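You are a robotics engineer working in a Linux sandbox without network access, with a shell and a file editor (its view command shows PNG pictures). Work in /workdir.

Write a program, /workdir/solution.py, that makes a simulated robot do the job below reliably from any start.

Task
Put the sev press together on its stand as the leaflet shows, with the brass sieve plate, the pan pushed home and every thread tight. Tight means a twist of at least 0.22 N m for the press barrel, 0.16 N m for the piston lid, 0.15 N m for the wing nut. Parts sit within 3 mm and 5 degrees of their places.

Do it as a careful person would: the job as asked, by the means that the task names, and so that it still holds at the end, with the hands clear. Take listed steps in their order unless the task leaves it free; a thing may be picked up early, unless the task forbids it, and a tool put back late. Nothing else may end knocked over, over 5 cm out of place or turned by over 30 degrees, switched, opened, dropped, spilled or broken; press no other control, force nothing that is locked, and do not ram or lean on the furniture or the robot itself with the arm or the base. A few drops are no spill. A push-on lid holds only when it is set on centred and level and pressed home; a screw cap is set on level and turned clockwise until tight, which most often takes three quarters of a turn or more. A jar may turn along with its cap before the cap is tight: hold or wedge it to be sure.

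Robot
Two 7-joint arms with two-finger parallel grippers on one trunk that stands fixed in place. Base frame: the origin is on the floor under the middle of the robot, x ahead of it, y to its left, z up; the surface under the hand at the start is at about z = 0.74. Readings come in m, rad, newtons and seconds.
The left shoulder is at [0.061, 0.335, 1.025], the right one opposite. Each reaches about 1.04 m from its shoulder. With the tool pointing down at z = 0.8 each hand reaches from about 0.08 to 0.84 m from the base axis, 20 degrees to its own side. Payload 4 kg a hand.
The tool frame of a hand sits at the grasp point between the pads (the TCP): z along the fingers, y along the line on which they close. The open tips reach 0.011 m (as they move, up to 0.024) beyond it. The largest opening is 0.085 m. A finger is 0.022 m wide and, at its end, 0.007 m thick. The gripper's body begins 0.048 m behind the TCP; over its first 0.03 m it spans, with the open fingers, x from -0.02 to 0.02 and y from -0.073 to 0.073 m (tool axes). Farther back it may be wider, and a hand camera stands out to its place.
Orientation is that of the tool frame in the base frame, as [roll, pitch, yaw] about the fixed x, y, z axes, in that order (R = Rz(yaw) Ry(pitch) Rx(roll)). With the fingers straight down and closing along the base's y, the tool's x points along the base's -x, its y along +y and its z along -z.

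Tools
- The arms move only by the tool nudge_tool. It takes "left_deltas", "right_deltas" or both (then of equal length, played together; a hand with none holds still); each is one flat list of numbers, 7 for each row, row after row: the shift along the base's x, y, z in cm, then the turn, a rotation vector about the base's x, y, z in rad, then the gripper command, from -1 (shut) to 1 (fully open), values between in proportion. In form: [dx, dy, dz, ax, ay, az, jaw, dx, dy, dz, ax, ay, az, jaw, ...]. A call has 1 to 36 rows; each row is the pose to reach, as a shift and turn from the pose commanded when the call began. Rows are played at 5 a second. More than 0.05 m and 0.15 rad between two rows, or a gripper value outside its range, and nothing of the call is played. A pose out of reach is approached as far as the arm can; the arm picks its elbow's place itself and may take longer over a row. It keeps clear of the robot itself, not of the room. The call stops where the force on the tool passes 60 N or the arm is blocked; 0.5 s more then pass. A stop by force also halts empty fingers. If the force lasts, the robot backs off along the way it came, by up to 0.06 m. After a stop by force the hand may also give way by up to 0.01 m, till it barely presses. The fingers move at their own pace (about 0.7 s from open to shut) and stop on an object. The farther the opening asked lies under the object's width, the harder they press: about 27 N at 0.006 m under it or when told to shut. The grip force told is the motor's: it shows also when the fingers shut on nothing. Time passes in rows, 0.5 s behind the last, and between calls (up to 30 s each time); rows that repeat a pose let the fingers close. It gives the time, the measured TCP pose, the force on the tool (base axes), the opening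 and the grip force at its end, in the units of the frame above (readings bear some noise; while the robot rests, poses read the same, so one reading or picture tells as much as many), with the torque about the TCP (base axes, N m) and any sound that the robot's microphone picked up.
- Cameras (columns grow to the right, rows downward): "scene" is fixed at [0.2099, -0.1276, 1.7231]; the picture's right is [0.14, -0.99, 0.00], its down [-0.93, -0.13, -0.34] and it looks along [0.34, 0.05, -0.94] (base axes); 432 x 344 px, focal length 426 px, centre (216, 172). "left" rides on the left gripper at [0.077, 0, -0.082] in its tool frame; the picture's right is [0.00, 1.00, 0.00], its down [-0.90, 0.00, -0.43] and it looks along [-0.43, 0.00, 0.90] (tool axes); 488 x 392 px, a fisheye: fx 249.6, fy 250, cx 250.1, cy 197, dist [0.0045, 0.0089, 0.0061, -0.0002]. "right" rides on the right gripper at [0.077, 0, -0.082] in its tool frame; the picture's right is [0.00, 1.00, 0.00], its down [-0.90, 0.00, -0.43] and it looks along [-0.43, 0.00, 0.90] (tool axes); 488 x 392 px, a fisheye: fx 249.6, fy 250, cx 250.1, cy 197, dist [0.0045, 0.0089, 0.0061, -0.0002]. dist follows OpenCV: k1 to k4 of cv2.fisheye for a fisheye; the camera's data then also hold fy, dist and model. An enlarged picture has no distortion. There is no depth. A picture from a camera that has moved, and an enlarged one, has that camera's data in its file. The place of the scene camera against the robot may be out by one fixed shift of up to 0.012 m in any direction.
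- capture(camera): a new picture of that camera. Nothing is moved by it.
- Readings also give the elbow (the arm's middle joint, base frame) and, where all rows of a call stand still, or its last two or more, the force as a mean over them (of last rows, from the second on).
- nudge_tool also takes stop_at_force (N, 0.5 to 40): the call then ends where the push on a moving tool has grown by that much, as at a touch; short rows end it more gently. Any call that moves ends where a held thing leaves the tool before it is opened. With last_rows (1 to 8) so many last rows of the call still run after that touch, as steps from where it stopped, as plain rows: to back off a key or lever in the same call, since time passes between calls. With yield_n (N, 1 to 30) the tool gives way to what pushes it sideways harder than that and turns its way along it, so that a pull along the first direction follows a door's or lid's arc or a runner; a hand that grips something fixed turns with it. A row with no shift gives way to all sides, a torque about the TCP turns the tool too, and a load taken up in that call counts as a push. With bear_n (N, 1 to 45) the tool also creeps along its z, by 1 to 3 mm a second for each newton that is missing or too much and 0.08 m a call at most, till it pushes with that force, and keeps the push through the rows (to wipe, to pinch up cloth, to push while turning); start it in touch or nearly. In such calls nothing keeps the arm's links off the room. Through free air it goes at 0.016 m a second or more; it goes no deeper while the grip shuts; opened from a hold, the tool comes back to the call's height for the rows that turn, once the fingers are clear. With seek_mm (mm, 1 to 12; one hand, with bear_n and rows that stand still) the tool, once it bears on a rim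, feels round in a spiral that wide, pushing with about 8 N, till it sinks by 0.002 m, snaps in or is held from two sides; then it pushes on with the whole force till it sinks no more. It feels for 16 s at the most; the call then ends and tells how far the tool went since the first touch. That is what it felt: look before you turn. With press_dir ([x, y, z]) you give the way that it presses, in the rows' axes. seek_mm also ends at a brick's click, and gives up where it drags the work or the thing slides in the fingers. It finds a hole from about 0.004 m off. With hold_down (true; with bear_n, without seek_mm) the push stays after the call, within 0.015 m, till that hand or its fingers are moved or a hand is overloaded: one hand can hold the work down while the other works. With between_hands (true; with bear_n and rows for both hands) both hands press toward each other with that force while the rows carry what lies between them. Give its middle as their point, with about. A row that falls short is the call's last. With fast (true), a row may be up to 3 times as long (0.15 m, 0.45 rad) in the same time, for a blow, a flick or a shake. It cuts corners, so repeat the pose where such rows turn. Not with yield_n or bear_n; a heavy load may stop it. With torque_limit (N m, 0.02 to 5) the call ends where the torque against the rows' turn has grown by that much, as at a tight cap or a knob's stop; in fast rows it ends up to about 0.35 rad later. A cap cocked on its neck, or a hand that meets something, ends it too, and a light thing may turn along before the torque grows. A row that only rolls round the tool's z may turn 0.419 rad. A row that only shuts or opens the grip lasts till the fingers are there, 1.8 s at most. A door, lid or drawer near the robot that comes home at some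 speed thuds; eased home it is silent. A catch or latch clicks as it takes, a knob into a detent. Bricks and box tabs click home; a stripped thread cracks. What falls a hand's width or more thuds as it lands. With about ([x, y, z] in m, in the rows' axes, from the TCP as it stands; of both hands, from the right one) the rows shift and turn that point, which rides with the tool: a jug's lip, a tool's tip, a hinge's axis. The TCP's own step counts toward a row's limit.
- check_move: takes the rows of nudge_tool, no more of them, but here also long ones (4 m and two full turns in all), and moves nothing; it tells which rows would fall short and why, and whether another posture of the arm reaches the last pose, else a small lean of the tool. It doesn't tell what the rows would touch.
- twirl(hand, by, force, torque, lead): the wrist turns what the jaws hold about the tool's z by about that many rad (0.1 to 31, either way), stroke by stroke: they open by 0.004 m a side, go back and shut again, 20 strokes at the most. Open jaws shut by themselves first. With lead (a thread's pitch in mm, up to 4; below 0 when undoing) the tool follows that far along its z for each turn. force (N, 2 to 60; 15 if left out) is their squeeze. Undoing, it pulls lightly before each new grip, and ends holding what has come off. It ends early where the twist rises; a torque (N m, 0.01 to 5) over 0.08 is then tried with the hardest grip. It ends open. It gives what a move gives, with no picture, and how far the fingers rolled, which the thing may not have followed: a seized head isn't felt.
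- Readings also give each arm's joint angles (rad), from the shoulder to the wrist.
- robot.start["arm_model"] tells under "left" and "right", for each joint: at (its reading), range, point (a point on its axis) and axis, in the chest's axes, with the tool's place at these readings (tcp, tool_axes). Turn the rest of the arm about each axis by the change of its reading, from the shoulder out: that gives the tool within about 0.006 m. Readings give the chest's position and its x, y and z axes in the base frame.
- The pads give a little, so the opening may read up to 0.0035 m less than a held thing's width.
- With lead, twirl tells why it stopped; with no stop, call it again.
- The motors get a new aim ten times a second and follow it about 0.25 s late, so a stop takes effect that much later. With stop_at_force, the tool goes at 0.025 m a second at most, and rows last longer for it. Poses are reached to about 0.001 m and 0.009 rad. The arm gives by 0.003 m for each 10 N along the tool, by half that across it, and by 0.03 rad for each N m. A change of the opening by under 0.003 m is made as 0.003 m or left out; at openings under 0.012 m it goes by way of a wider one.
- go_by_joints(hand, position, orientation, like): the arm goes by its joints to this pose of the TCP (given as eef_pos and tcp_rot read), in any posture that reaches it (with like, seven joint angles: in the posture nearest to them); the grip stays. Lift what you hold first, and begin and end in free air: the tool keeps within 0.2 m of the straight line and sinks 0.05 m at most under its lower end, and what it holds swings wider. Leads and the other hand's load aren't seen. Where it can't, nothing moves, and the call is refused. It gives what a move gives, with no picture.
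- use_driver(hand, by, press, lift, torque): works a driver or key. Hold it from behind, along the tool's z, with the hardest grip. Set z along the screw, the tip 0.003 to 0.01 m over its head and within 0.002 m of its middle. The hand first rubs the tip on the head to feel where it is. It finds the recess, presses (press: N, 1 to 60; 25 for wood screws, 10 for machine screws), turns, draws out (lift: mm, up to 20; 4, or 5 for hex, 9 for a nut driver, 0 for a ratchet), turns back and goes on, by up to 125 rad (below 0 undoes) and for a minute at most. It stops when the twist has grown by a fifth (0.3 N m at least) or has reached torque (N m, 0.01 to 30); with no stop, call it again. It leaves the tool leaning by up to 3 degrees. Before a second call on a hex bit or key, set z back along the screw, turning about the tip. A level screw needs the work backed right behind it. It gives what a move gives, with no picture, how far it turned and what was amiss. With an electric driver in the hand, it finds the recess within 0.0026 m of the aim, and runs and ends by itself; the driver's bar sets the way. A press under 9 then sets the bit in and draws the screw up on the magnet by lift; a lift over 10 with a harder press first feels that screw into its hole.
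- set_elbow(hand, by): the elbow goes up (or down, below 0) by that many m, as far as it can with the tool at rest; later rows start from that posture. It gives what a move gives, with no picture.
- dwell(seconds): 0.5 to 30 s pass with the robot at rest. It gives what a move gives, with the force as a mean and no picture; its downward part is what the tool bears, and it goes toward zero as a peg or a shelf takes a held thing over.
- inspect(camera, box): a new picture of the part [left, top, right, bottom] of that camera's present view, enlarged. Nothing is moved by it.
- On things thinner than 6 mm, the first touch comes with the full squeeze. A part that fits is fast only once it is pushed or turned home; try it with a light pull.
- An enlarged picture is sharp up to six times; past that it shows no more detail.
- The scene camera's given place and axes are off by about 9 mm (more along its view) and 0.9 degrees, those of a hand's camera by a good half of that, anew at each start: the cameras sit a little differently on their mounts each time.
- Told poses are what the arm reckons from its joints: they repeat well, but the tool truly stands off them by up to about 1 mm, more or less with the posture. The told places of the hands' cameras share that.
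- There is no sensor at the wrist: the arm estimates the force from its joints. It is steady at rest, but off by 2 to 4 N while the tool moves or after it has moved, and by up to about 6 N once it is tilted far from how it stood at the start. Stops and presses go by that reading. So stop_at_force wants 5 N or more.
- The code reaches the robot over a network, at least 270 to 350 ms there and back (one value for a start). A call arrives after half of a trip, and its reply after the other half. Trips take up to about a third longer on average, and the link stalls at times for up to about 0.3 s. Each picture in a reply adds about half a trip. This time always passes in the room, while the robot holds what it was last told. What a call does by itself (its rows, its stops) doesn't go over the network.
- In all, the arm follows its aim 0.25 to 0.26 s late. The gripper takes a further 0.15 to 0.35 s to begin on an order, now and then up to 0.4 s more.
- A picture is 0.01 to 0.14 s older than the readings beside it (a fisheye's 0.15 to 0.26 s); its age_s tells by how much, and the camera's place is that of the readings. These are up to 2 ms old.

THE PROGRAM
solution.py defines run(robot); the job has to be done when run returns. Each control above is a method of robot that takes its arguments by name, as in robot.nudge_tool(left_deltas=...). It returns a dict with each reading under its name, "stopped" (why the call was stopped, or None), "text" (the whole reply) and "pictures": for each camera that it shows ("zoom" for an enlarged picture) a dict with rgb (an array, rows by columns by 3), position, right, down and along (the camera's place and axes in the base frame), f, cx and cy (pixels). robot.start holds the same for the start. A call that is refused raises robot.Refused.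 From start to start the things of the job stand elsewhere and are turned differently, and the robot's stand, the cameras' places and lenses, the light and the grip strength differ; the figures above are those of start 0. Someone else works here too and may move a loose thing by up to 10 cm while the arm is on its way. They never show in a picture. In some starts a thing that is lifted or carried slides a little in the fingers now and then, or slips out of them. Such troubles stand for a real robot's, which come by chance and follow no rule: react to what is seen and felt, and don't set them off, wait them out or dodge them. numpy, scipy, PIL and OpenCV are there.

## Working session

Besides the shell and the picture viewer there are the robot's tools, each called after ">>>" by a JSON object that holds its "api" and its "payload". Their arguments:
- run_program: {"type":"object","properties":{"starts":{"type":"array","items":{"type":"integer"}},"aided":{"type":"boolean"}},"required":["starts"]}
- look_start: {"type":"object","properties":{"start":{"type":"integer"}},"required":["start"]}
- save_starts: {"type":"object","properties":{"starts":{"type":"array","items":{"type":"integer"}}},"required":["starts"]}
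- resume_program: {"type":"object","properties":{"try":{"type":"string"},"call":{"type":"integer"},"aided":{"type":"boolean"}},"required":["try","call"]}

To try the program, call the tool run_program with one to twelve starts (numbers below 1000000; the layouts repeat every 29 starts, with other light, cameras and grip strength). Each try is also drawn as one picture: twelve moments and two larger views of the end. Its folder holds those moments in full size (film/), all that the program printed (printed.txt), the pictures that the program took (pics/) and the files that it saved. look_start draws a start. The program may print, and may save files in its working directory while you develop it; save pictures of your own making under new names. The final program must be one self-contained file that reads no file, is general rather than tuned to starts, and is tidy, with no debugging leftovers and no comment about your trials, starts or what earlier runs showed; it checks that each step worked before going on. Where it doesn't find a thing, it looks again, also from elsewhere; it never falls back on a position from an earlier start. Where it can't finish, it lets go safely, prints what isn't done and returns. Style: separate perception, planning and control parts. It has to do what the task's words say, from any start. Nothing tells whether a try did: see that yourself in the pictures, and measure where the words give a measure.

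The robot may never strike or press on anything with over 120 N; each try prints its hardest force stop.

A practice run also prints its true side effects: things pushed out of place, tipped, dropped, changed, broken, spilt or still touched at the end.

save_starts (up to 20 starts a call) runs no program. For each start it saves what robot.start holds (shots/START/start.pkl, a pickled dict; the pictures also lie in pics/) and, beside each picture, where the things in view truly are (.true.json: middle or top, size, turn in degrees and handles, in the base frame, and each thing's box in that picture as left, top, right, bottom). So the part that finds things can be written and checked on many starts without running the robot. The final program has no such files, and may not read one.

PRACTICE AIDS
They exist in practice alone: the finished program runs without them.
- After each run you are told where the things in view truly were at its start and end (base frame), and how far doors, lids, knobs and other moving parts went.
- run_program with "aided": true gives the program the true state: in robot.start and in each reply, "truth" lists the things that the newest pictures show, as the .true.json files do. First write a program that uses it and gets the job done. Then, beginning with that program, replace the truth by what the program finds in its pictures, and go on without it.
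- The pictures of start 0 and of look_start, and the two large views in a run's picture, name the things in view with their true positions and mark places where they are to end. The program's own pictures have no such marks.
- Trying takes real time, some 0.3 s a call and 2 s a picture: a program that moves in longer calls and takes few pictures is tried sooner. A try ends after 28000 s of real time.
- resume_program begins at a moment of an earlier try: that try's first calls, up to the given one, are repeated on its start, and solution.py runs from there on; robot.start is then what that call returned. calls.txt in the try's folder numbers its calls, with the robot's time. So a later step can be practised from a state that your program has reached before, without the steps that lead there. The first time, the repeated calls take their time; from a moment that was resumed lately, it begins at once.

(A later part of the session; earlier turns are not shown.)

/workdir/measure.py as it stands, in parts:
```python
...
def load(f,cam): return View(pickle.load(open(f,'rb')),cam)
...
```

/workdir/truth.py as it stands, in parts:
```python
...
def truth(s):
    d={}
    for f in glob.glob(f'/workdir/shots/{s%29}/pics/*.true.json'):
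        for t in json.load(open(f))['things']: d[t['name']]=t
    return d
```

```bash
cd /workdir && cat dev.py truth.py measure.py mont.py && head -30 runs/009_start3/printed.txt | cut -c1-260
```

```text
import numpy as np, os, sys, pickle
from PIL import Image
from scipy.spatial.transform import Rotation as Rot
D=Rot.from_euler('xyz',[np.pi,0,np.pi])
CAMP=np.array([0.077,0,-0.082]); CAMA=np.array([-0.43,0,0.90]); CAMA/=np.linalg.norm(CAMA)
def fish_proj(c,P):
    v=np.atleast_2d(P)-c['position']
    x,y,z=v@c['right'],v@c['down'],v@c['along']
    if c.get('model')=='fisheye':
        r=np.hypot(x,y); th=np.arctan2(r,z); k=c['dist']
        td=th*(1+k[0]*th**2+k[1]*th**4+k[2]*th**6+k[3]*th**8)
        s=td/np.maximum(r,1e-9)
        return np.stack([c['cx']+c['f']*x*s,c['cy']+c['fy']*y*s],1)
    return np.stack([c['cx']+c['f']*x/z,c['cy']+c['f']*y/z],1)
class Dev:
    def __init__(s,robot):
        s.robot=robot; s.r=robot.start; s.n=0
        s.cam={h:robot.start['pictures'].get(h) for h in('left','right')}
    def pose(s,h): return np.array(s.r[h+'_eef_pos']), Rot.from_euler('xyz',s.r[h+'_tcp_rot'])
    def move(s,h,p,R,jaw=1,step=0.045,**kw):
        p0,R0=s.pose(h)
        d=np.array(p)-p0; rv=(R*R0.inv()).as_rotvec()
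        n=int(max(np.linalg.norm(d)/step,np.linalg.norm(rv)/0.14))+1
        rows=[]
        for i in range(1,n+1): rows+=list(d*100*i/n)+list(rv*i/n)+[jaw]
        s.r=s.robot.nudge_tool(**{h+'_deltas':[float(x) for x in rows]},**kw)
        if s.r['stopped']: print('STOPPED',s.r['stopped'])
        e=np.linalg.norm(s.pose(h)[0]-p)
        if e>0.003: print('short',e,s.r['text'][:300])
        return s.r
    def aim(s,h,P,R,dist,jaw=1):
        p=np.array(P)-R.apply(CAMA)*dist-R.apply(CAMP)
        return s.move(h,p,R,jaw)
    def cap(s,h,name=None):
        c=s.robot.capture(camera=h); s.truth=c.get('truth'); c=c['pictures'][h]; s.cam[h]=c
        if name: s.save(name,c)
        return c
    def save(s,name,c):
        c=dict(c); c['truth']=getattr(s,'truth',None)
        pickle.dump(c,open(name+'.pkl','wb')); Image.fromarray(c['rgb']).save(name+'.png')
    def zoom(s,h,P,rad,name=None):
        c=s.cam[h]; u=fish_proj(c,np.array(P))[0]; w=c['f']*rad/np.linalg.norm(np.array(P)-c['position'])
        w=max(w,488/12)
        box=[int(max(0,u[0]-w)),int(max(0,u[1]-w)),int(min(488,u[0]+w)),int(min(392,u[1]+w))]
        z=s.robot.inspect(camera=h,box=box); s.truth=z.get('truth'); z=z['pictures']['zoom']
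        if name: s.save(name,z)
        return z
import json,glob
def truth(s):
    d={}
    for f in glob.glob(f'/workdir/shots/{s%29}/pics/*.true.json'):
        for t in json.load(open(f))['things']: d[t['name']]=t
    return d
import pickle,glob,sys
exec(open('/workdir/src/a_geometry.py').read()+open('/workdir/src/a_things.py').read()+open('/workdir/src/b_view.py').read())
from PIL import Image
def load(f,cam): return View(pickle.load(open(f,'rb')),cam)
def overlay(view,items,sc=2,crop=None):
    im=cv2.resize(view.raw,None,fx=sc,fy=sc,interpolation=cv2.INTER_CUBIC)
    for k,(shape,pose) in enumerate(items):
        e=shape.seen_from(apply(inverse(pose),view.eye))
        e=e.take(view.sees(apply(pose,e.points),items[:k]+items[k+1:]))
        for u,o,c in zip((view.project(apply(pose,e.points))+0.5)*sc-0.5,e.outline,e.contour):
            cv2.circle(im,(int(u[0]*16),int(u[1]*16)),14,(255,0,255) if o else (0,200,255) if c else (255,60,0),-1,cv2.LINE_AA,4)
    return im
def mont(ims,cols=3,name='/workdir/v/a.png'):
    W=max(i.shape[1] for i in ims);H=max(i.shape[0] for i in ims);cols=min(cols,len(ims))
    im=Image.new('RGB',(W*cols,H*((len(ims)+cols-1)//cols)))
    for k,i in enumerate(ims): im.paste(Image.fromarray(i),((k%cols)*W,(k//cols)*H))
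    im.save(name)
def fit_dims(build,dims,groups,cams=(),free=None,sched=(6,4,2.5,1.5,1,0.8,0.8),prior=1.5,lock=None,pv=0):
    """groups: list of [pose, views]; cams: cameras to be calibrated; pv: per view slack in mm"""
    dims=dict(dims); free=list(dims) if free is None else free; d0=dict(dims)
    allv=[v for g in groups for v in g[1]]
    for reach in sched:
        shape=build(**dims); dP=[]
        for k in free:
            s2=build(**{**dims,k:dims[k]+1e-4})
            dP.append((s2.points-shape.points)/1e-7 if s2.points.shape==shape.points.shape else 0*shape.points)
        dP=np.array(dP).reshape(len(free),len(shape.points),3)
        ms=[(gi,match_edges(v,shape,g[0],reach*MM)) for gi,g in enumerate(groups) for v in g[1]]
        ms=[m for m in ms if m[1] is not None]
        n=6*len(groups)+6*len(cams)+len(free); o=n-len(free)
        for width in (reach/2,reach/3,reach/3,reach/4,reach/4):
            H=np.eye(n)*1e-6; b=np.zeros(n); rs=[]
            for gi,m in ms:
                pose=groups[gi][0]; r,w=m.residuals(pose,width*MM); J=np.zeros((len(r),n))
                J[:,6*gi:6*gi+6]=m.jacobian(pose,pose[:3,3])
                if m.view.camera in cams:
                    c=6*len(groups)+6*cams.index(m.view.camera); J[:,c:c+6]=-np.hstack([m.across,np.cross(m.local,m.across)])
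                J[:,o:]=np.einsum('knj,nj->nk',dP[:,m.edges.index],m.edges.across)
                H+=J.T@(J*w[:,None]); b+=J.T@(w*r); rs.append((np.sqrt((w*r*r).sum()/w.sum())*1e3,w.mean()))
            for i,k in enumerate(free): H[o+i,o+i]+=0.3; b[o+i]-=0.3*(dims[k]-d0[k])*MM
            for gi in range(len(groups)):
                H[6*gi+np.arange(6),6*gi+np.arange(6)]+=[.01,.01,.01,1e-4,1e-4,1e-4]
                for j in (lock or []): H[6*gi+j,6*gi+j]+=1e6
            st=np.linalg.solve(H,b)
            for gi,g in enumerate(groups): g[0]=stepped(g[0],st[6*gi:6*gi+6],g[0][:3,3])
            for ci,c in enumerate(cams):
                s=st[6*len(groups)+6*ci:][:6]; c.offset=c.offset@stepped(np.eye(4),s,np.zeros(3))
            for i,k in enumerate(free): dims[k]+=st[o+i]/MM
            for gi,m in ms: m.edges.points+=np.einsum('knj,k->nj',dP[:,m.edges.index],st[o:])
    print('rms/w',np.round(rs,2).tolist())
    print({k:round(float(v),2) for k,v in dims.items()})
    for g in groups: print('pose',g[0][:3,3].round(4),np.degrees(Rotation.from_matrix(g[0][:3,:3]).as_euler('xyz')).round(2))
    for c in cams: print('cam',(c.offset[:3,3]*1e3).round(2),np.degrees(Rotation.from_matrix(c.offset[:3,:3]).as_rotvec()).round(2))
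    return dims
import sys
from PIL import Image
args=sys.argv[1:]; rot=0; cols=3; sc=1
while args[0].startswith('-'):
    a=args.pop(0)
    if a=='-r': rot=180
    elif a[1]=='c': cols=int(a[2:])
    elif a[1]=='s': sc=float(a[2:])
ims=[Image.open(f).convert('RGB').rotate(rot) for f in args]
ims=[i.resize((int(i.width*sc),int(i.height*sc)),Image.LANCZOS) for i in ims]
W=max(i.width for i in ims);H=max(i.height for i in ims)
cols=min(cols,len(ims))
im=Image.new('RGB',(W*cols,H*((len(ims)+cols-1)//cols)))
for k,i in enumerate(ims): im.paste(i,((k%cols)*W,(k//cols)*H))
im.save('/workdir/v/a.png')
gbj t 3.3 err mm [-0.3  0.2 -0.5] mrad [2. 1. 1.] F [-0.9, -0.7, 0.4] T [-0.1, -0.09, -0.05] q [0.339, 0.742, -0.129, 1.08, 0.087, 1.325, 1.688] [0.33, -0.2411, 1.3351]
(0, 0, 0) (0, 0, 0) t 4.4 err mm [-0.3  0.  -0.2] mrad [3. 1. 1.] F [-0.9, -0.7, 0.6] T [-0.08, -0.08, -0.06] q [0.337, 0.742, -0.131, 1.082, 0.087, 1.323, 1.688] [0.329, -0.2411, 1.336]
(0.3, 0, 0) (0, 0, 0) t 5.5 err mm [-0.6  0.  -0.3] mrad [3. 1. 1.] F [-0.9, -0.7, 0.5] T [-0.09, -0.09, -0.06] q [0.337, 0.742, -0.131, 1.082, 0.087, 1.323, 1.688] [0.329, -0.2411, 1.336]
(0.3, 0, 0) (0, 0, 0) t 6.5 err mm [ 0.3 -0.3 -0.3] mrad [3. 1. 1.] F [-0.7, -1.5, -1.2] T [0.06, -0.05, -0.03] q [0.337, 0.744, -0.131, 1.077, 0.089, 1.326, 1.689] [0.3298, -0.241, 1.3349]
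(0.3, 0, 0) (0, 0, 0) t 7.6 err mm [-0.1 -0.2 -0.2] mrad [3. 1. 1.] F [-0.7, -1.4, -1.2] T [0.05, -0.07, -0.03] q [0.337, 0.744, -0.131, 1.077, 0.089, 1.326, 1.689] [0.3298, -0.241, 1.3349]
(-0.3, 0, 0) (0, 0, 0) t 8.7 err mm [ 0.2 -0.2 -0.3] mrad [3. 1. 1.] F [-0.8, -1.4, -1.1] T [0.06, -0.05, -0.03] q [0.337, 0.744, -0.131, 1.077, 0.089, 1.326, 1.689] [0.3298, -0.241, 1.3349]
(-0.3, 0, 0) (0, 0, 0) t 9.8 err mm [ 0.5 -0.2 -0.3] mrad [3. 1. 1.] F [-0.7, -1.4, -1.2] T [0.05, -0.04, -0.03] q [0.337, 0.744, -0.131, 1.077, 0.089, 1.326, 1.689] [0.3298, -0.241, 1.3349]
(-0.3, 0, 0) (0, 0, 0) t 10.8 err mm [-0.4  0.   0. ] mrad [3. 1. 1.] F [0.8, -1.4, -0.4] T [0.15, 0.17, -0.08] q [0.337, 0.742, -0.131, 1.082, 0.089, 1.323, 1.688] [0.329, -0.241, 1.3361]
(0, 0.5, 0) (0, 0, 0) t 12.1 err mm [-0.3 -0.6  0. ] mrad [3. 1. 1.] F [0.8, -1.4, -0.3] T [0.14, 0.18, -0.08] q [0.337, 0.742, -0.131, 1.082, 0.089, 1.323, 1.688] [0.329, -0.241, 1.3361]
(0, 0.5, 0) (0, 0, 0) t 13.2 err mm [ 0.   0.1 -0.1] mrad [3. 1. 1.] F [1.6, 0.0, 0.6] T [-0.04, 0.29, 0.04] q [0.339, 0.744, -0.131, 1.079, 0.089, 1.325, 1.686] [0.3301, -0.2411, 1.3349]
(0, -0.5, 0) (0, 0, 0) t 14.3 err mm [ 0.   0.4 -0.1] mrad [3. 1. 1.] F [1.5, 0.0, 0.6] T [-0.06, 0.27, 0.04] q [0.339, 0.744, -0.131, 1.079, 0.089, 1.325, 1.686] [0.3301, -0.2411, 1.3349]
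(0, -0.5, 0) (0, 0, 0) t 15.5 err mm [-0.4 -0.2  0. ] mrad [3. 1. 1.] F [0.7, -0.2, 1.4] T [0.0, 0.05, -0.12] q [0.337, 0.742, -0.131, 1.082, 0.089, 1.323, 1.688] [0.3292, -0.2411, 1.3362]
(0, 0, -10) (0, 0, 0) t 17.0 err mm [-0.2  0.1 -0.5] mrad [3. 1. 1.] F [-0.9, -0.5, 1.5] T [0.0, -0.19, 0.07] q [0.337, 0.749, -0.131, 1.101, 0.091, 1.297, 1.686] [0.332, -0.2409, 1.3329]
(0, 0, -2) (0, 0, 0) t 18.1 err mm [ 0.   0.1 -0.6] mrad [3. 1. 1.] F [-0.3, -0.1, 0.6] T [-0.08, 0.2, -0.02] q [0.337, 0.75, -0.133, 1.105, 0.091, 1.292, 1.686] [0.332, -0.2409, 1.3329]
(0, 0, 12) (0, 0, 0) t 19.6 err mm [-0.4 -0.3  0.4] mrad [3. 0. 1.] F [0.5, 0.0, 0.1] T [0.1, -0.03, 0.02] q [0.335, 0.74, -0.134, 1.084, 0.091, 1.323, 1.688] [0.329, -0.242, 1.3359]
(0, 0, 0) (0, 0, 0) t 21.4 err mm [-0.5 -0.2 -0.2] mrad [3. 1. 1.] F [0.5, 0.0, 0.1] T [0.09, -0.03, 0.02] q [0.335, 0.742, -0.134, 1.084, 0.091, 1.323, 1.688] [0.329, -0.242, 1.3359]
(0, 0, 0) (0, 0, 1.5) t 23.4 err mm [-0.1  0.  -0.8] mrad [5. 0. 3.] F [-0.5, 0.8, 0.8] T [-0.11, -0.21, -0.13] q [-0.047, 1.035, -1.271, 1.059, 0.962, 1.595, 2.705] [0.418, -0.3572, 1.245]
(0, 0, 0) (0, 0, -1.5) t 25.6 err mm [0.1 0.3 0.8] mrad [ 2. -3. -3.] F [-0.7, 0.4, -0.1] T [-0.09, -0.08, -0.12] q [0.344, 0.738, -0.12, 1.084, 0.084, 1.319, 1.688] [0.3281, -0.2403, 1.3369]
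(0, 0, 0) (0, 0, 1.5) t 28.7 err mm [-0.2  0.5 -0.1] mrad [ 2. -2.  3.] F [0.0, 0.0, 0.9] T [-0.07, 0.08, 0.13] q [0.182, 0.785, -0.487, 1.077, 0.347, 1.351, 3.028] [0.351, -0.2831, 1.3251]
(0, 0, 0) (0, 0, -1.5) t 31.8 err mm [0.3 0.5 0.3] mrad [-2.  3.  0.] F [0.6, -0.6, 1.0] T [0.0, -0.06, 0.05] q [0.337, 0.747, -0.138, 1.07, 0.096, 1.335, 1.681] [0.3309, -0.2411, 1.3341]
(0, 0, 0) (0, 0, 2.5) t 36.2 err mm [-2.4  0.1 -0.6] mrad [   1.   -2. -480.] F [-0.5, -0.6, 0.6] T [0.08, -0.03, 0.18] q [-0.003, 1.386, -2.018, 1.075, 1.618, 2.049, 3.06] [0.4721, -0.3459, 1.108]
(0, 0, 0) (0, 0, -2.5) t 39.3 err mm [-2.2  0.5 -0.2] mrad [  -3.    3. -487.] F [0.1, 0.0, 0.0] T [0.02, 0.0, 0.09] q [0.29, 0.75, -0.243, 1.08, 0.171, 1.332, 1.145] [0.3348, -0.254, 1.3337]
(-150, -150, 0) (0, 0, 0) t 41.6 err mm [-1.8 -0.2 -0.7] mrad [  -2.    1. -486.] F [0.4, 0.9, 1.0] T [-0.29, 0.12, 0.03] q [-0.014, 0.332, -0.283, 1.806, 0.11, 1.021, 1.346] [0.1951, -0.3381, 1.423]
(150, 150, 0) (0, 0, 0) t 43.7 err mm [-1.7  0.9 -0.9] mrad [  -7.    4. -486.] F [0.6, 0.4, -0.8] T [-0.18, 0.17, 0.15] q [0.284, 0.757, -0.26, 1.073, 0.185, 1.339, 1.138] [0.338, -0.2549, 1.3319]
(0, 0, 0) (0, 0, 0) t 45.3 err mm [-2.1  0.3 -0.1] mrad [  -3.    1. -484.] F [0.5, 0.1, 1.2] T [-0.14, 0.08, 0.01] q [0.281, 0.752, -0.26, 1.08, 0.183, 1.333, 1.14] [0.337, -0.2561, 1.3328]
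elb t 46.5 err mm [-2.1  0.3 -0.2] mrad [  -4.    2. -484.] F [0.4, 0.0, 1.3] T [-0.13, 0.08, 0.0] q [0.281, 0.752, -0.26, 1.08, 0.183, 1.333, 1.14] [0.337, -0.2561, 1.3328]
(0, 0, 0) (0, 0, 1.5) t 49.6 err mm [-1.7  0.2 -0.3] mrad [   2.   -5. -479.] F [1.2, 1.0, -0.5] T [-0.2, 0.34, 0.01] q [0.133, 0.806, -0.606, 1.082, 0.436, 1.368, 2.491] [0.359, -0.2969, 1.319]
None
twirl t 52.9 err mm [-1.6  0.2 -0.3] mrad [   2.   -5. -482.] F [1.2, 1.1, -0.5] T [-0.21, 0.32, 0.02] q [0.133, 0.806, -0.606, 1.082, 0.435, 1.368, 2.487] [0.3591, -0.2961, 1.3189]
clock: 52.9
```

```bash
cd /workdir && python3 mont.py -c3 start0/pics/000_scene.png start0/pics/000_left.png start0/pics/000_right.png && cat shots/0/pics/000_scene.true.json | head -c 3000; ls runs; ls runs/006_start0 runs/007_start0; cat lst.py; tail -20 runs/009_start3/printed.txt | cut -c1-600
```

```text
{"time_s": 0.0, "things": [{"name": "press stand", "centre": [0.583, -0.035, 0.777], "size": [0.14, 0.155, 0.074], "yaw": -85.0, "tilt": 0, "foot_top_z": [0.74, 0.814], "box": [163, 127, 223, 195]}, {"name": "catch pan", "centre": [0.666, 0.234, 0.771], "size": [0.081, 0.104, 0.042], "yaw": -95.0, "tilt": 0, "foot_top_z": [0.75, 0.792], "box": [81, 98, 112, 128]}, {"name": "lugged cup", "centre": [0.514, 0.175, 0.762], "size": [0.086, 0.058, 0.024], "yaw": -169.0, "tilt": 0, "foot_top_z": [0.75, 0.774], "box": [88, 161, 115, 196]}, {"name": "brass sieve plate", "centre": [0.603, 0.124, 0.759], "size": [0.049, 0.049, 0.003], "yaw": -95.0, "tilt": 0, "foot_top_z": [0.758, 0.761], "box": [121, 138, 140, 157]}, {"name": "crank", "centre": [0.507, -0.415, 0.759], "size": [0.081, 0.02, 0.038], "yaw": -22.0, "tilt": 0, "foot_top_z": [0.74, 0.778], "box": [338, 197, 359, 228]}, {"name": "press barrel", "centre": [0.593, -0.174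, 0.775], "size": [0.05, 0.05, 0.075], "yaw": 136.0, "tilt": 90, "foot_top_z": [0.75, 0.8], "box": [233, 145, 270, 179]}, {"name": "piston lid", "centre": [0.672, -0.327, 0.779], "size": [0.059, 0.059, 0.08], "yaw": -161.0, "tilt": 90, "foot_top_z": [0.75, 0.809], "box": [303, 120, 336, 147]}, {"name": "wing nut", "centre": [0.605, -0.317, 0.757], "size": [0.036, 0.015, 0.021], "yaw": -98.0, "tilt": 90, "foot_top_z": [0.75, 0.765], "box": [302, 161, 317, 172]}, {"name": "barrel board", "centre": [0.602, -0.274, 0.748], "size": [0.2, 0.2, 0.017], "yaw": -87.0, "tilt": 0, "foot_top_z": [0.74, 0.757], "box": [249, 128, 334, 210]}, {"name": "cup and plate board", "centre": [0.619, 0.183, 0.749], "size": [0.22, 0.22, 0.018], "yaw": -95.0, "tilt": 0, "foot_top_z": [0.74, 0.758], "box": [53, 96, 162, 191]}, {"name": "steel slot plate", "centre": [0.678, 0.118, 0.759], "size": [0.049, 0.049, 0.003], "yaw": -95.0, "tilt": 0, "foot_top_z": [0.758, 0.761], "box": [128, 111, 148, 129]}]}002_start1
004_start0
005_start0
006_start0
007_start0
008_start0
009_start3
runs/006_start0:
barrel0.pkl
barrel0.png
barrel0f.pkl
barrel0f.png
barrel1.pkl
barrel1.png
barrel1f.pkl
barrel1f.png
barrel2.pkl
barrel2.png
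barrel2f.pkl
barrel2f.png
calls.txt
crank0.pkl
crank0.png
crank0f.pkl
crank0f.png
crank1.pkl
crank1.png
crank1f.pkl
crank1f.png
crank2.pkl
crank2.png
crank2f.pkl
crank2f.png
cup0.pkl
cup0.png
cup0f.pkl
cup0f.png
cup1.pkl
cup1.png
cup1f.pkl
cup1f.png
cup2.pkl
cup2.png
cup2f.pkl
cup2f.png
film
film.png
lid0.pkl
lid0.png
lid0f.pkl
lid0f.png
lid1.pkl
lid1.png
lid1f.pkl
lid1f.png
lid2.pkl
lid2.png
lid2f.pkl
lid2f.png
nut0.pkl
nut0.png
nut0f.pkl
nut0f.png
nut1.pkl
nut1.png
nut1f.pkl
nut1f.png
nut2.pkl
nut2.png
nut2f.pkl
nut2f.png
pan0.pkl
pan0.png
pan0f.pkl
pan0f.png
pan1.pkl
pan1.png
pan1f.pkl
pan1f.png
pan2.pkl
pan2.png
pan2f.pkl
pan2f.png
pics
plate0.pkl
plate0.png
plate0f.pkl
plate0f.png
plate1.pkl
plate1.png
plate1f.pkl
plate1f.png
plate2.pkl
plate2.png
plate2f.pkl
plate2f.png
printed.txt
solution.py
stand0.pkl
stand0.png
stand0f.pkl
stand0f.png
stand1.pkl
stand1.png
stand1f.pkl
stand1f.png
stand2.pkl
stand2.png
stand2f.pkl
stand2f.png

runs/007_start0:
calls.txt
film
film.png
hand0.pkl
hand0.png
hand1.pkl
hand1.png
hand2.pkl
hand2.png
hand3.pkl
hand3.png
lcup0.pkl
lcup0.png
lcup1.pkl
lcup1.png
lcup2.pkl
lcup2.png
lfing0.pkl
lfing0.png
lfing1.pkl
lfing1.png
lfing2.pkl
lfing2.png
lfing3.pkl
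lfing3.png
lfingf0.pkl
lfingf0.png
lfingf1.pkl
lfingf1.png
lfingf2.pkl
lfingf2.png
lfingf3.pkl
lfingf3.png
lpan0.pkl
lpan0.png
lpan1.pkl
lpan1.png
lpan2.pkl
lpan2.png
lplate0.pkl
lplate0.png
lplate1.pkl
lplate1.png
lplate2.pkl
lplate2.png
lstand0.pkl
lstand0.png
lstand1.pkl
lstand1.png
lstand2.pkl
lstand2.png
lstand3.pkl
lstand3.png
lstand4.pkl
lstand4.png
lstand5.pkl
lstand5.png
lstand6.pkl
lstand6.png
pics
printed.txt
rbarrel0.pkl
rbarrel0.png
rbarrel1.pkl
rbarrel1.png
rbarrel2.pkl
rbarrel2.png
rcrank0.pkl
rcrank0.png
rcrank1.pkl
rcrank1.png
rcrank2.pkl
rcrank2.png
rfing0.pkl
rfing0.png
rfing1.pkl
rfing1.png
rfing2.pkl
rfing2.png
rfing3.pkl
rfing3.png
rfingf0.pkl
rfingf0.png
rfingf1.pkl
rfingf1.png
rfingf2.pkl
rfingf2.png
rfingf3.pkl
rfingf3.png
rlid0.pkl
rlid0.png
rlid1.pkl
rlid1.png
rlid2.pkl
rlid2.png
rnut0.pkl
rnut0.png
rnut1.pkl
rnut1.png
rnut2.pkl
rnut2.png
rstand0.pkl
rstand0.png
rstand1.pkl
rstand1.png
rstand2.pkl
rstand2.png
rstand3.pkl
rstand3.png
rstand4.pkl
rstand4.png
rstand5.pkl
rstand5.png
solution.py
import json,glob,pickle
T={}
for s in range(29):
    d={}
    for f in glob.glob(f'shots/{s}/pics/*.true.json'):
        for t in json.load(open(f))['things']: d[t['name']]=t
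    T[s]=d
names=sorted({n for s in T for n in T[s]})
for n in names:
    print('==',n)
    for s in T:
        t=T[s].get(n)
        if t: print(s,{k:v for k,v in t.items() if k not in('name','box')}.values().__repr__()[12:])
        else: print(s,None)
for s in range(29):
    d=pickle.load(open(f'shots/{s}/start.pkl','rb'))
    print(s,d['left_eef_pos'],d['right_eef_pos'],d['left_joint angles'],d['right_joint angles'],d['pictures']['left']['f'],d['pictures']['left']['rgb'].shape)
left_mean force: [-1.42, -0.81, 0.94]
left_ft_torque: [0.16, -0.26, 0.04]
left_opening: 0.0853
left_grasp_force: 0.1
left_joint angles: [-0.183, 0.536, -0.84, 1.358, 0.394, 1.419, 2.499]
left_elbow: [0.266, 0.3761, 1.389]
right_eef_pos: [0.5984, -0.0998, 0.9497]
right_tcp_rot: [3.141, 0.005, -3.124]
right_contact_force: [1.2, 1.1, -0.5]
right_mean force: [1.2, 1.03, -0.5]
right_ft_torque: [-0.21, 0.32, 0.02]
right_opening: 0.0
right_grasp_force: 31.9
right_joint angles: [0.133, 0.806, -0.606, 1.082, 0.435, 1.368, 2.487]
right_elbow: [0.3591, -0.2961, 1.3189]
chest position: [0.0002, -0.0001, 1.0248]
chest axes: [[1.0, 0.0, 0.0], [0.0, 1.0, 0.0], [0.0, 0.0, 1.0]]
fingers rolled: 0.0
strokes: 0
stopped: the jaws are shut, and hold nothing
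```

View /workdir/v/a.png

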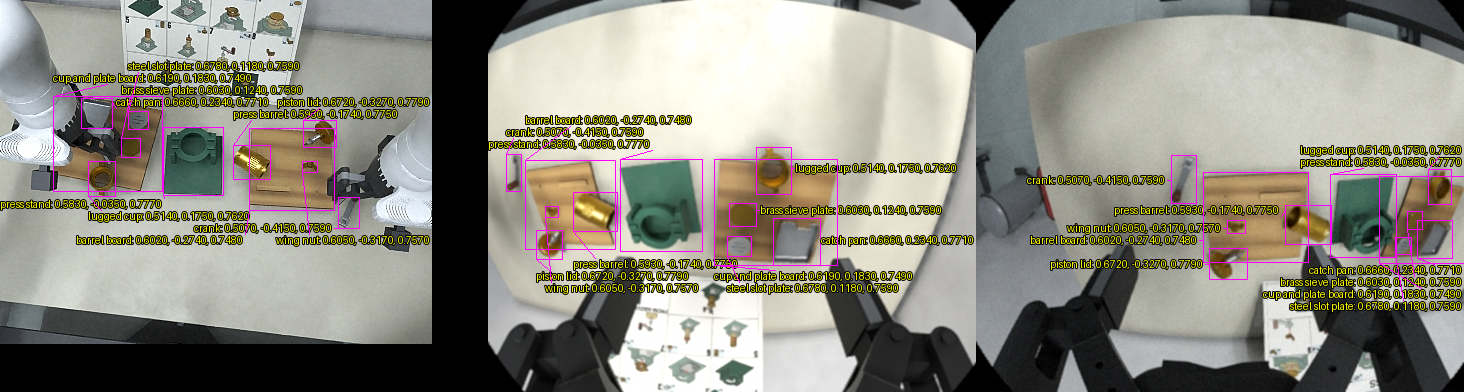

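```bash
cd /workdir && python3 mont.py -r -c4 -s0.8 runs/006_start0/{stand1,pan1,cup1,plate1,barrel1,lid1,nut1,crank1}.png && python3 - <<'E'
from truth import truth
for s in range(29):
    t=truth(s)
    out=[]
    for n in ['press stand','catch pan','lugged cup','press barrel','piston lid','crank','wing nut']:
        a=t.get(n)
        out.append(f"{n.split()[-1]}({a['centre'][0]:.2f},{a['centre'][1]:.2f},{a['yaw']:.0f},t{a['tilt']})" if a else n+' none')
    print(s,' '.join(out))
E
```

```text
0 stand(0.58,-0.04,-85,t0) pan(0.67,0.23,-95,t0) cup(0.51,0.17,-169,t0) barrel(0.59,-0.17,136,t90) lid(0.67,-0.33,-161,t90) crank(0.51,-0.41,-22,t0) nut(0.60,-0.32,-98,t90)
1 stand(0.65,-0.06,17,t0) pan(0.66,0.23,-90,t0) cup(0.54,0.23,-46,t0) barrel(0.70,-0.23,-179,t90) lid(0.70,-0.36,-32,t90) crank(0.54,-0.26,42,t0) nut(0.56,-0.40,93,t90)
2 stand(0.64,0.05,-112,t0) pan(0.79,0.33,-153,t0) cup(0.62,0.33,42,t0) barrel(0.70,-0.10,-161,t90) lid(0.81,-0.25,-77,t90) crank(0.61,-0.14,154,t90) nut(0.62,-0.32,25,t90)
3 stand(0.64,0.10,-13,t0) pan(0.76,0.38,-90,t0) cup(0.61,0.30,62,t0) barrel(0.76,-0.05,-133,t90) lid(0.72,-0.18,-127,t90) crank(0.65,-0.26,-90,t8) nut(0.61,-0.27,-54,t90)
4 stand(0.67,0.03,92,t0) pan(0.66,0.33,-90,t0) cup(0.52,0.22,-73,t0) barrel(0.57,-0.12,13,t90) lid(0.77,-0.23,100,t115) crank(0.58,-0.20,-79,t0) nut(0.59,-0.31,133,t90)
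5 stand(0.59,-0.04,-102,t0) pan(0.66,0.23,-92,t0) cup(0.55,0.22,-92,t0) barrel(0.62,-0.19,-74,t90) lid(0.72,-0.31,-43,t90) crank(0.46,-0.34,52,t0) nut(0.57,-0.31,73,t90)
6 stand(0.56,0.06,81,t0) pan(0.66,0.33,-92,t0) cup(0.51,0.27,56,t0) barrel(0.67,-0.08,-18,t90) lid(0.65,-0.23,-93,t0) crank(0.53,-0.15,158,t12) nut(0.50,-0.26,162,t84)
7 stand(0.70,-0.07,-14,t0) pan(0.72,0.22,-121,t0) cup(0.60,0.22,-93,t0) barrel(0.66,-0.21,-149,t90) lid(0.74,-0.33,-7,t90) crank(0.56,-0.26,-164,t16) nut(0.63,-0.36,-73,t90)
8 stand(0.61,-0.07,-76,t0) pan(0.71,0.23,-90,t0) cup(0.56,0.07,-23,t16) barrel(0.71,-0.22,108,t90) lid(0.69,-0.32,95,t90) crank(0.60,-0.27,151,t0) nut(0.65,-0.43,146,t90)
9 stand(0.68,-0.10,-84,t0) pan(0.70,0.16,-96,t0) cup(0.56,0.14,73,t0) barrel(0.70,-0.26,130,t90) lid(0.77,-0.39,50,t90) crank(0.52,-0.29,-108,t0) nut(0.66,-0.48,169,t90)
10 stand(0.59,-0.11,89,t0) pan(0.69,0.17,-91,t0) cup(0.56,0.12,0,t0) barrel(0.65,-0.26,178,t90) lid(0.72,-0.43,-8,t90) crank(0.54,-0.45,-27,t0) nut(0.54,-0.33,75,t90)
11 stand(0.66,-0.01,-78,t0) pan(0.71,0.26,-89,t0) cup(0.57,0.25,-175,t0) barrel(0.65,-0.18,-13,t90) lid(0.74,-0.17,129,t90) crank(0.58,-0.26,99,t0) nut(0.56,-0.37,114,t90)
12 stand(0.64,0.04,123,t0) pan(0.66,0.33,-90,t0) cup(0.55,0.31,-90,t0) barrel(0.67,-0.11,25,t90) lid(0.67,-0.24,170,t90) crank(0.57,-0.29,155,t16) nut(0.47,-0.26,107,t90)
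13 stand(0.62,0.04,-113,t0) pan(0.68,0.33,-151,t0) cup(0.56,0.33,-34,t0) barrel(0.65,-0.13,-90,t0) lid(0.67,-0.22,-177,t90) crank(0.57,-0.30,-3,t0) nut(0.47,-0.14,151,t90)
14 stand(0.68,-0.01,120,t0) pan(0.66,0.28,-90,t0) cup(0.51,0.26,175,t0) barrel(0.64,-0.15,-78,t90) lid(0.70,-0.24,161,t90) crank(0.53,-0.24,-179,t0) nut(0.58,-0.34,129,t87)
15 stand(0.58,0.05,-91,t0) pan(0.66,0.32,-94,t0) cup(0.52,0.21,-102,t0) barrel(0.59,-0.09,43,t90) lid(0.65,-0.20,-13,t90) crank(0.57,-0.19,167,t0) nut(0.51,-0.26,-43,t90)
16 stand(0.64,0.01,-92,t0) pan(0.71,0.28,-90,t0) cup(0.60,0.26,-90,t0) barrel(0.78,-0.07,-129,t90) lid(0.73,-0.28,165,t90) crank(0.52,-0.28,-27,t9) nut(0.61,-0.28,-73,t90)
17 stand(0.70,0.04,100,t0) pan(0.80,0.32,-88,t0) cup(0.66,0.30,-11,t0) barrel(0.85,-0.16,-101,t90) lid(0.78,-0.28,93,t90) crank(0.68,-0.30,158,t0) nut(0.71,-0.20,171,t90)
18 stand(0.65,-0.07,-22,t0) pan(0.66,0.23,-90,t0) cup(0.53,0.20,18,t0) barrel(0.65,-0.30,-170,t90) lid(0.67,-0.38,23,t90) crank(0.50,-0.24,-17,t12) nut(0.58,-0.42,144,t90)
19 stand(0.69,-0.11,8,t0) pan(0.73,0.18,-102,t0) cup(0.57,0.11,59,t0) barrel(0.77,-0.30,-23,t77) lid(0.76,-0.41,-172,t90) crank(0.54,-0.44,-60,t0) nut(0.63,-0.43,156,t79)
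20 stand(0.62,0.09,-21,t0) pan(0.76,0.38,-91,t0) cup(0.63,0.35,18,t0) barrel(0.80,-0.10,-46,t91) lid(0.75,-0.22,169,t90) crank(0.60,-0.21,169,t92) nut(0.63,-0.24,-29,t120)
21 stand(0.71,-0.08,1,t0) pan(0.76,0.23,-90,t0) cup(0.60,0.07,123,t17) barrel(0.72,-0.21,-121,t90) lid(0.80,-0.30,-94,t90) crank(0.72,-0.35,-84,t0) nut(0.64,-0.42,-103,t90)
22 stand(0.64,0.04,-95,t0) pan(0.63,0.32,56,t0) cup(0.52,0.25,92,t0) barrel(0.70,-0.11,-132,t89) lid(0.69,-0.26,-68,t90) crank(0.51,-0.20,59,t0) nut(0.50,-0.31,-54,t90)
23 stand(0.55,-0.02,-96,t0) pan(0.71,0.27,-116,t0) cup(0.60,0.27,-91,t0) barrel(0.64,-0.10,-30,t90) lid(0.84,-0.20,-114,t114) crank(0.55,-0.35,-135,t13) nut(0.54,-0.18,9,t17)
24 stand(0.65,0.08,-97,t0) pan(0.71,0.38,-90,t0) cup(0.57,0.23,-80,t0) barrel(0.69,-0.11,78,t90) lid(0.68,-0.22,-31,t90) crank(0.53,-0.21,137,t10) nut(0.57,-0.16,-31,t90)
25 stand(0.68,-0.07,-83,t0) pan(0.78,0.22,-24,t0) cup(0.66,0.20,-73,t0) barrel(0.80,-0.21,116,t90) lid(0.74,-0.30,-120,t90) crank(0.64,-0.27,-51,t15) nut(0.64,-0.43,-158,t90)
26 stand(0.66,0.01,171,t0) pan(0.66,0.28,-90,t0) cup(0.52,0.26,-104,t0) barrel(0.70,-0.17,129,t90) lid(0.70,-0.34,-3,t90) crank(0.54,-0.26,173,t0) nut(0.50,-0.30,127,t90)
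27 stand(0.63,0.09,104,t0) pan(0.66,0.36,-90,t0) cup(0.52,0.34,-93,t0) barrel(0.67,-0.07,-119,t90) lid(0.70,-0.21,101,t90) crank(0.47,-0.13,75,t0) nut(0.56,-0.28,137,t90)
28 stand(0.65,0.09,-90,t0) pan(0.72,0.37,-94,t0) cup(0.57,0.23,-96,t0) barrel(0.66,-0.03,-157,t89) lid(0.66,-0.26,-139,t90) crank(0.65,-0.09,4,t0) nut(0.59,-0.17,-91,t90)
```

View /workdir/v/a.png

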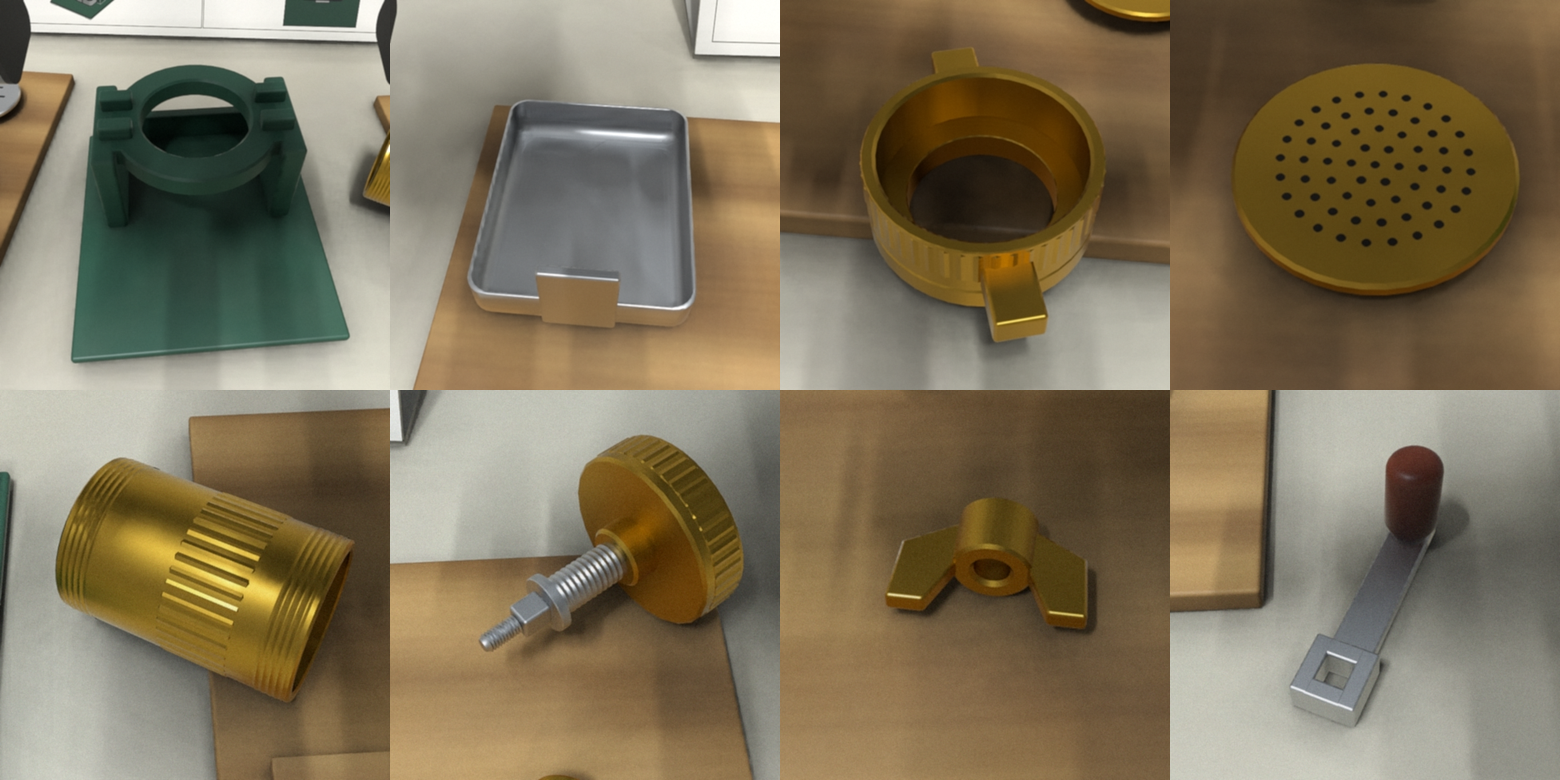

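```bash
cd /workdir && python3 - <<'E'
import pickle,numpy as np
from truth import truth
d=pickle.load(open('shots/3/start.pkl','rb'))
print(d.keys())
import pprint; pprint.pprint(d['arm_model'],width=200,compact=True)
for s in range(29):
    d=pickle.load(open(f'shots/{s}/start.pkl','rb')); t=truth(s)
    lf=[v for k,v in t.items() if 'leaf' in k]
    print(s,t['press stand']['foot_top_z'],d['chest position'],d['left_eef_pos'],d['left_joint angles'],d['right_eef_pos'],d['right_joint angles'], (lf[0]['centre'],lf[0]['yaw']) if lf else None)
E
cat m4.py | head -40
```

```text
dict_keys(['stopped', 'text', 'clock', 'left_eef_pos', 'left_tcp_rot', 'left_contact_force', 'left_ft_torque', 'left_opening', 'left_grasp_force', 'left_joint angles', 'left_elbow', 'right_eef_pos', 'right_tcp_rot', 'right_contact_force', 'right_ft_torque', 'right_opening', 'right_grasp_force', 'right_joint angles', 'right_elbow', 'chest position', 'chest axes', 'pictures', 'arm_model'])
{'left': {'at': [-0.18396, 0.53582, -0.83933, 1.35717, 0.39427, 1.4193, 2.49896],
          'axis': [[0.0, 0.0, -1.0], [-0.1829, 0.9831, 0.0], [0.5019, 0.0934, 0.8599], [0.507, 0.7737, -0.38], [0.7912, -0.5926, -0.151], [0.5994, 0.8004, -0.0002], [-0.0002, -0.0001, -1.0]],
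          'point': [[0.06, 0.33, -0.1284], [0.059, 0.3353, 0.0], [0.1634, 0.3612, 0.1809], [0.2658, 0.3759, 0.3642], [0.4275, 0.2475, 0.3352], [0.5112, 0.1846, 0.3192], [0.511, 0.1844, 0.1517]],
          'range': [[-3.05433, 3.05433], [-2.19911, 2.19911], [-3.05433, 3.05433], [0.03491, 2.53073], [-3.05433, 3.05433], [-2.04204, 2.04204], [-3.05433, 3.05433]],
          'slides': [False, False, False, False, False, False, False],
          'tcp': [0.511, 0.1844, 0.0097],
          'tool_axes': [[-1.0, 0.0002, 0.0002], [0.0002, 1.0, -0.0001], [-0.0002, -0.0001, -1.0]]},
 'right': {'at': [-0.22724, 0.51278, -0.86813, 1.34338, 0.38624, 1.45805, 2.52357],
           'axis': [[0.0, 0.0, 1.0], [0.2254, 0.9743, 0.0], [-0.478, 0.1106, -0.8714], [-0.5022, 0.7795, 0.3744], [-0.8098, -0.5758, 0.1125], [-0.5794, 0.815, 0.0001], [0.0, -0.0002, 1.0]],
           'point': [[0.06, -0.33, -0.1284], [0.0588, -0.3352, 0.0], [0.1579, -0.3647, 0.1833], [0.2553, -0.383, 0.369], [0.4209, -0.258, 0.348], [0.5066, -0.1969, 0.3361], [0.5065, -0.1967, 0.1686]],
           'range': [[-3.05433, 3.05433], [-2.19911, 2.19911], [-3.05433, 3.05433], [0.03491, 2.53073], [-3.05433, 3.05433], [-2.04204, 2.04204], [-3.05433, 3.05433]],
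           'slides': [False, False, False, False, False, False, False],
           'tcp': [0.5065, -0.1967, 0.0266],
           'tool_axes': [[-1.0, -0.0001, 0.0], [-0.0001, 1.0, 0.0002], [0.0, 0.0002, -1.0]]}}
0 [0.74, 0.814] [-0.0, -0.0, 1.0246] [0.4456, 0.1115, 1.1019] [0.255, 0.34, -0.389, 1.293, 0.127, 1.532, 2.515] [0.4229, -0.3422, 1.0931] [2.053, -0.641, 1.347, 1.604, 0.627, 1.676, 2.457] None
1 [0.74, 0.814] [0.0001, 0.0002, 1.0248] [0.4454, 0.1104, 1.1046] [0.229, 0.346, -0.433, 1.281, 0.141, 1.545, 2.499] [0.4377, -0.3224, 1.1034] [-0.906, 0.517, -1.51, 1.478, 0.517, 1.621, 2.573] None
2 [0.74, 0.814] [0.0001, -0.0001, 1.0249] [0.5114, 0.279, 1.0157] [-0.417, 0.501, -0.838, 1.471, 0.375, 1.335, 2.697] [0.4072, -0.2134, 1.0953] [-0.609, 0.351, -1.292, 1.536, 0.339, 1.508, 2.456] None
3 [0.74, 0.814] [0.0002, -0.0001, 1.0248] [0.511, 0.1844, 1.0344] [-0.183, 0.536, -0.84, 1.358, 0.394, 1.419, 2.499] [0.5065, -0.1966, 1.0515] [-0.227, 0.513, -0.867, 1.344, 0.386, 1.457, 2.524] None
4 [0.74, 0.814] [-0.0002, -0.0001, 1.0248] [0.5154, 0.172, 1.0138] [-0.084, 0.532, -0.695, 1.379, 0.339, 1.353, 2.525] [0.4735, -0.2667, 1.0742] [-0.644, 0.604, -1.414, 1.442, 0.599, 1.587, 2.417] ([0.907, 0.095, 0.873], -90.0)
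5 [0.74, 0.814] [-0.0001, 0.0001, 1.025] [0.52, 0.1572, 1.0278] [-0.058, 0.552, -0.724, 1.311, 0.36, 1.41, 2.496] [0.4465, -0.3096, 1.0985] [-0.836, 0.517, -1.456, 1.466, 0.513, 1.606, 2.559] None
6 [0.74, 0.814] [0.0002, 0.0, 1.025] [0.4868, 0.2404, 1.0343] [-0.099, 0.354, -0.431, 1.497, 0.15, 1.323, 2.794] [0.5085, -0.1943, 1.0082] [-0.23, 0.552, -0.869, 1.44, 0.426, 1.344, 2.48] ([0.884, -0.028, 0.873], -94.0)
7 [0.74, 0.814] [0.0001, 0.0002, 1.0247] [0.5324, 0.1075, 1.0266] [0.103, 0.607, -0.637, 1.19, 0.349, 1.449, 2.447] [0.491, -0.2335, 1.0098] [-0.461, 0.588, -1.131, 1.524, 0.538, 1.37, 2.429] None
8 [0.74, 0.814] [0.0001, 0.0001, 1.0247] [0.4448, 0.1158, 1.0578] [0.126, 0.37, -0.559, 1.422, 0.195, 1.403, 2.457] [0.4858, -0.3966, 1.0127] [0.443, 0.394, 0.864, 1.6, -0.311, 1.288, -2.67] None
9 [0.74, 0.814] [0.0, -0.0003, 1.0249] [0.4486, 0.1012, 1.0355] [0.145, 0.414, -0.581, 1.442, 0.229, 1.353, 2.405] [0.4804, -0.4023, 0.9999] [0.459, 0.412, 0.915, 1.642, -0.342, 1.258, -2.62] None
10 [0.74, 0.814] [0.0001, -0.0, 1.0249] [0.3745, 0.0315, 1.0443] [0.443, 0.344, -0.443, 1.482, 0.147, 1.349, 2.246] [0.4243, -0.4297, 1.0857] [0.661, 0.264, 1.216, 1.585, -0.248, 1.464, -2.571] None
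11 [0.74, 0.814] [0.0001, -0.0002, 1.0247] [0.4935, 0.228, 1.0054] [-0.344, 0.508, -0.899, 1.525, 0.405, 1.304, 2.541] [0.4923, -0.2311, 1.0282] [-0.367, 0.494, -0.932, 1.478, 0.4, 1.37, 2.553] None
12 [0.74, 0.814] [-0.0001, 0.0002, 1.0248] [0.4988, 0.2156, 1.0314] [-0.422, 0.634, -1.21, 1.433, 0.59, 1.475, 2.367] [0.5056, -0.2015, 1.0276] [-0.295, 0.559, -0.97, 1.41, 0.459, 1.408, 2.463] None
13 [0.74, 0.814] [0.0, -0.0001, 1.0248] [0.4889, 0.2371, 1.0511] [-0.461, 0.534, -1.119, 1.435, 0.478, 1.468, 2.492] [0.476, -0.2622, 1.0465] [-0.518, 0.456, -1.037, 1.504, 0.394, 1.405, 2.606] None
14 [0.74, 0.814] [0.0, -0.0001, 1.0247] [0.5251, 0.1403, 0.9988] [-0.017, 0.595, -0.71, 1.335, 0.384, 1.347, 2.45] [0.4082, -0.2112, 1.0853] [-0.393, 0.227, -0.899, 1.564, 0.18, 1.436, 2.621] ([0.897, -0.056, 0.873], -89.0)
15 [0.74, 0.814] [-0.0002, 0.0002, 1.0247] [0.4383, 0.1386, 1.0897] [0.12, 0.307, -0.487, 1.389, 0.143, 1.48, 2.539] [0.4905, -0.2342, 1.0252] [-0.482, 0.597, -1.187, 1.491, 0.553, 1.428, 2.417] None
16 [0.74, 0.814] [0.0, 0.0, 1.025] [0.4364, 0.1452, 1.0485] [0.147, 0.304, -0.419, 1.518, 0.126, 1.346, 2.564] [0.4767, -0.26, 1.057] [-0.609, 0.588, -1.333, 1.471, 0.571, 1.522, 2.435] None
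17 [0.74, 0.814] [0.0001, 0.0, 1.025] [0.4321, 0.1573, 1.0958] [-0.157, 0.335, -0.846, 1.408, 0.25, 1.508, 2.466] [0.4688, -0.2751, 1.0464] [-0.686, 0.625, -1.419, 1.531, 0.618, 1.515, 2.403] None
18 [0.74, 0.814] [-0.0002, -0.0001, 1.0248] [0.533, 0.1057, 1.0097] [0.136, 0.606, -0.567, 1.229, 0.316, 1.395, 2.466] [0.4316, -0.3304, 1.1025] [2.105, -0.613, 1.396, 1.553, 0.607, 1.684, 2.473] ([0.888, -0.03, 0.873], -91.0)
19 [0.74, 0.814] [-0.0, -0.0001, 1.0247] [0.5417, 0.0416, 1.0967] [0.394, 0.663, -0.37, 0.787, 0.227, 1.721, 2.485] [0.4547, -0.2975, 1.0993] [-0.768, 0.504, -1.389, 1.436, 0.496, 1.602, 2.56] None
20 [0.74, 0.814] [0.0, 0.0, 1.0248] [0.4159, 0.1976, 1.0881] [-0.038, 0.195, -0.483, 1.529, 0.091, 1.44, 2.691] [0.5059, -0.1983, 1.0158] [-0.284, 0.569, -0.963, 1.433, 0.468, 1.381, 2.45] None
21 [0.74, 0.814] [-0.0001, 0.0002, 1.0246] [0.4523, 0.0821, 1.0988] [0.347, 0.387, -0.34, 1.227, 0.127, 1.548, 2.473] [0.55, -0.396, 1.0081] [0.51, 0.684, 1.21, 1.393, -0.635, 1.489, -2.471] None
22 [0.74, 0.814] [-0.0, 0.0, 1.0249] [0.4133, 0.2003, 1.0788] [-0.094, 0.197, -0.546, 1.564, 0.103, 1.41, 2.683] [0.5068, -0.197, 1.019] [-0.272, 0.564, -0.948, 1.421, 0.457, 1.388, 2.459] None
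23 [0.74, 0.814] [-0.0001, -0.0001, 1.0247] [0.5285, 0.1264, 1.0284] [0.075, 0.571, -0.606, 1.234, 0.316, 1.428, 2.492] [0.5452, -0.3669, 1.0171] [0.464, 0.548, 0.92, 1.398, -0.435, 1.405, -2.686] None
24 [0.74, 0.814] [-0.0, -0.0001, 1.0249] [0.4371, 0.145, 1.0905] [0.087, 0.3, -0.513, 1.398, 0.147, 1.482, 2.545] [0.424, -0.1773, 1.1051] [-0.234, 0.29, -0.86, 1.431, 0.22, 1.518, 2.527] None
25 [0.74, 0.814] [0.0001, -0.0001, 1.0248] [0.4379, 0.1391, 1.0855] [-0.059, 0.356, -0.766, 1.4, 0.243, 1.482, 2.445] [0.4406, -0.3185, 1.0862] [-0.89, 0.562, -1.538, 1.52, 0.562, 1.595, 2.517] None
26 [0.74, 0.814] [-0.0, -0.0001, 1.0248] [0.5293, 0.1222, 1.0301] [0.11, 0.567, -0.557, 1.222, 0.29, 1.431, 2.508] [0.4536, -0.2995, 1.0823] [-0.791, 0.552, -1.454, 1.491, 0.552, 1.576, 2.505] ([0.873, 0.01, 0.873], -93.0)
27 [0.74, 0.814] [-0.0, -0.0001, 1.0248] [0.4987, 0.2146, 1.0236] [-0.38, 0.579, -1.077, 1.452, 0.51, 1.41, 2.435] [0.4919, -0.2293, 1.0359] [-0.372, 0.494, -0.953, 1.459, 0.403, 1.395, 2.55] None
28 [0.74, 0.814] [0.0, 0.0, 1.0247] [0.5046, 0.2021, 1.0203] [-0.239, 0.52, -0.845, 1.431, 0.389, 1.363, 2.524] [0.4989, -0.2156, 1.0086] [-0.34, 0.55, -0.97, 1.489, 0.459, 1.342, 2.478] None
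from measure import *
L,R,d,pl,pr=pickle.load(open('cal0.pkl','rb'))
ims=[]
for run in('008','007'):
  for j,w in enumerate((.085,.085,.0346,0)):
    if run=='007' and j in(1,2): continue
    p=pickle.load(open(f'runs/{run}_start0/hand{j}.pkl','rb')); v=View(p,L); v.raw=(255*(v.raw/255)**0.6).astype(np.uint8); T=pose_of(p['tool'][1].as_matrix(),p['tool'][0])
    im=overlay(v,[(hand_shape(w),T)],1.5)
    ims.append(im[60:560,60:660] if run=='008' else im[180:680,60:660])
mont(ims,3)
```

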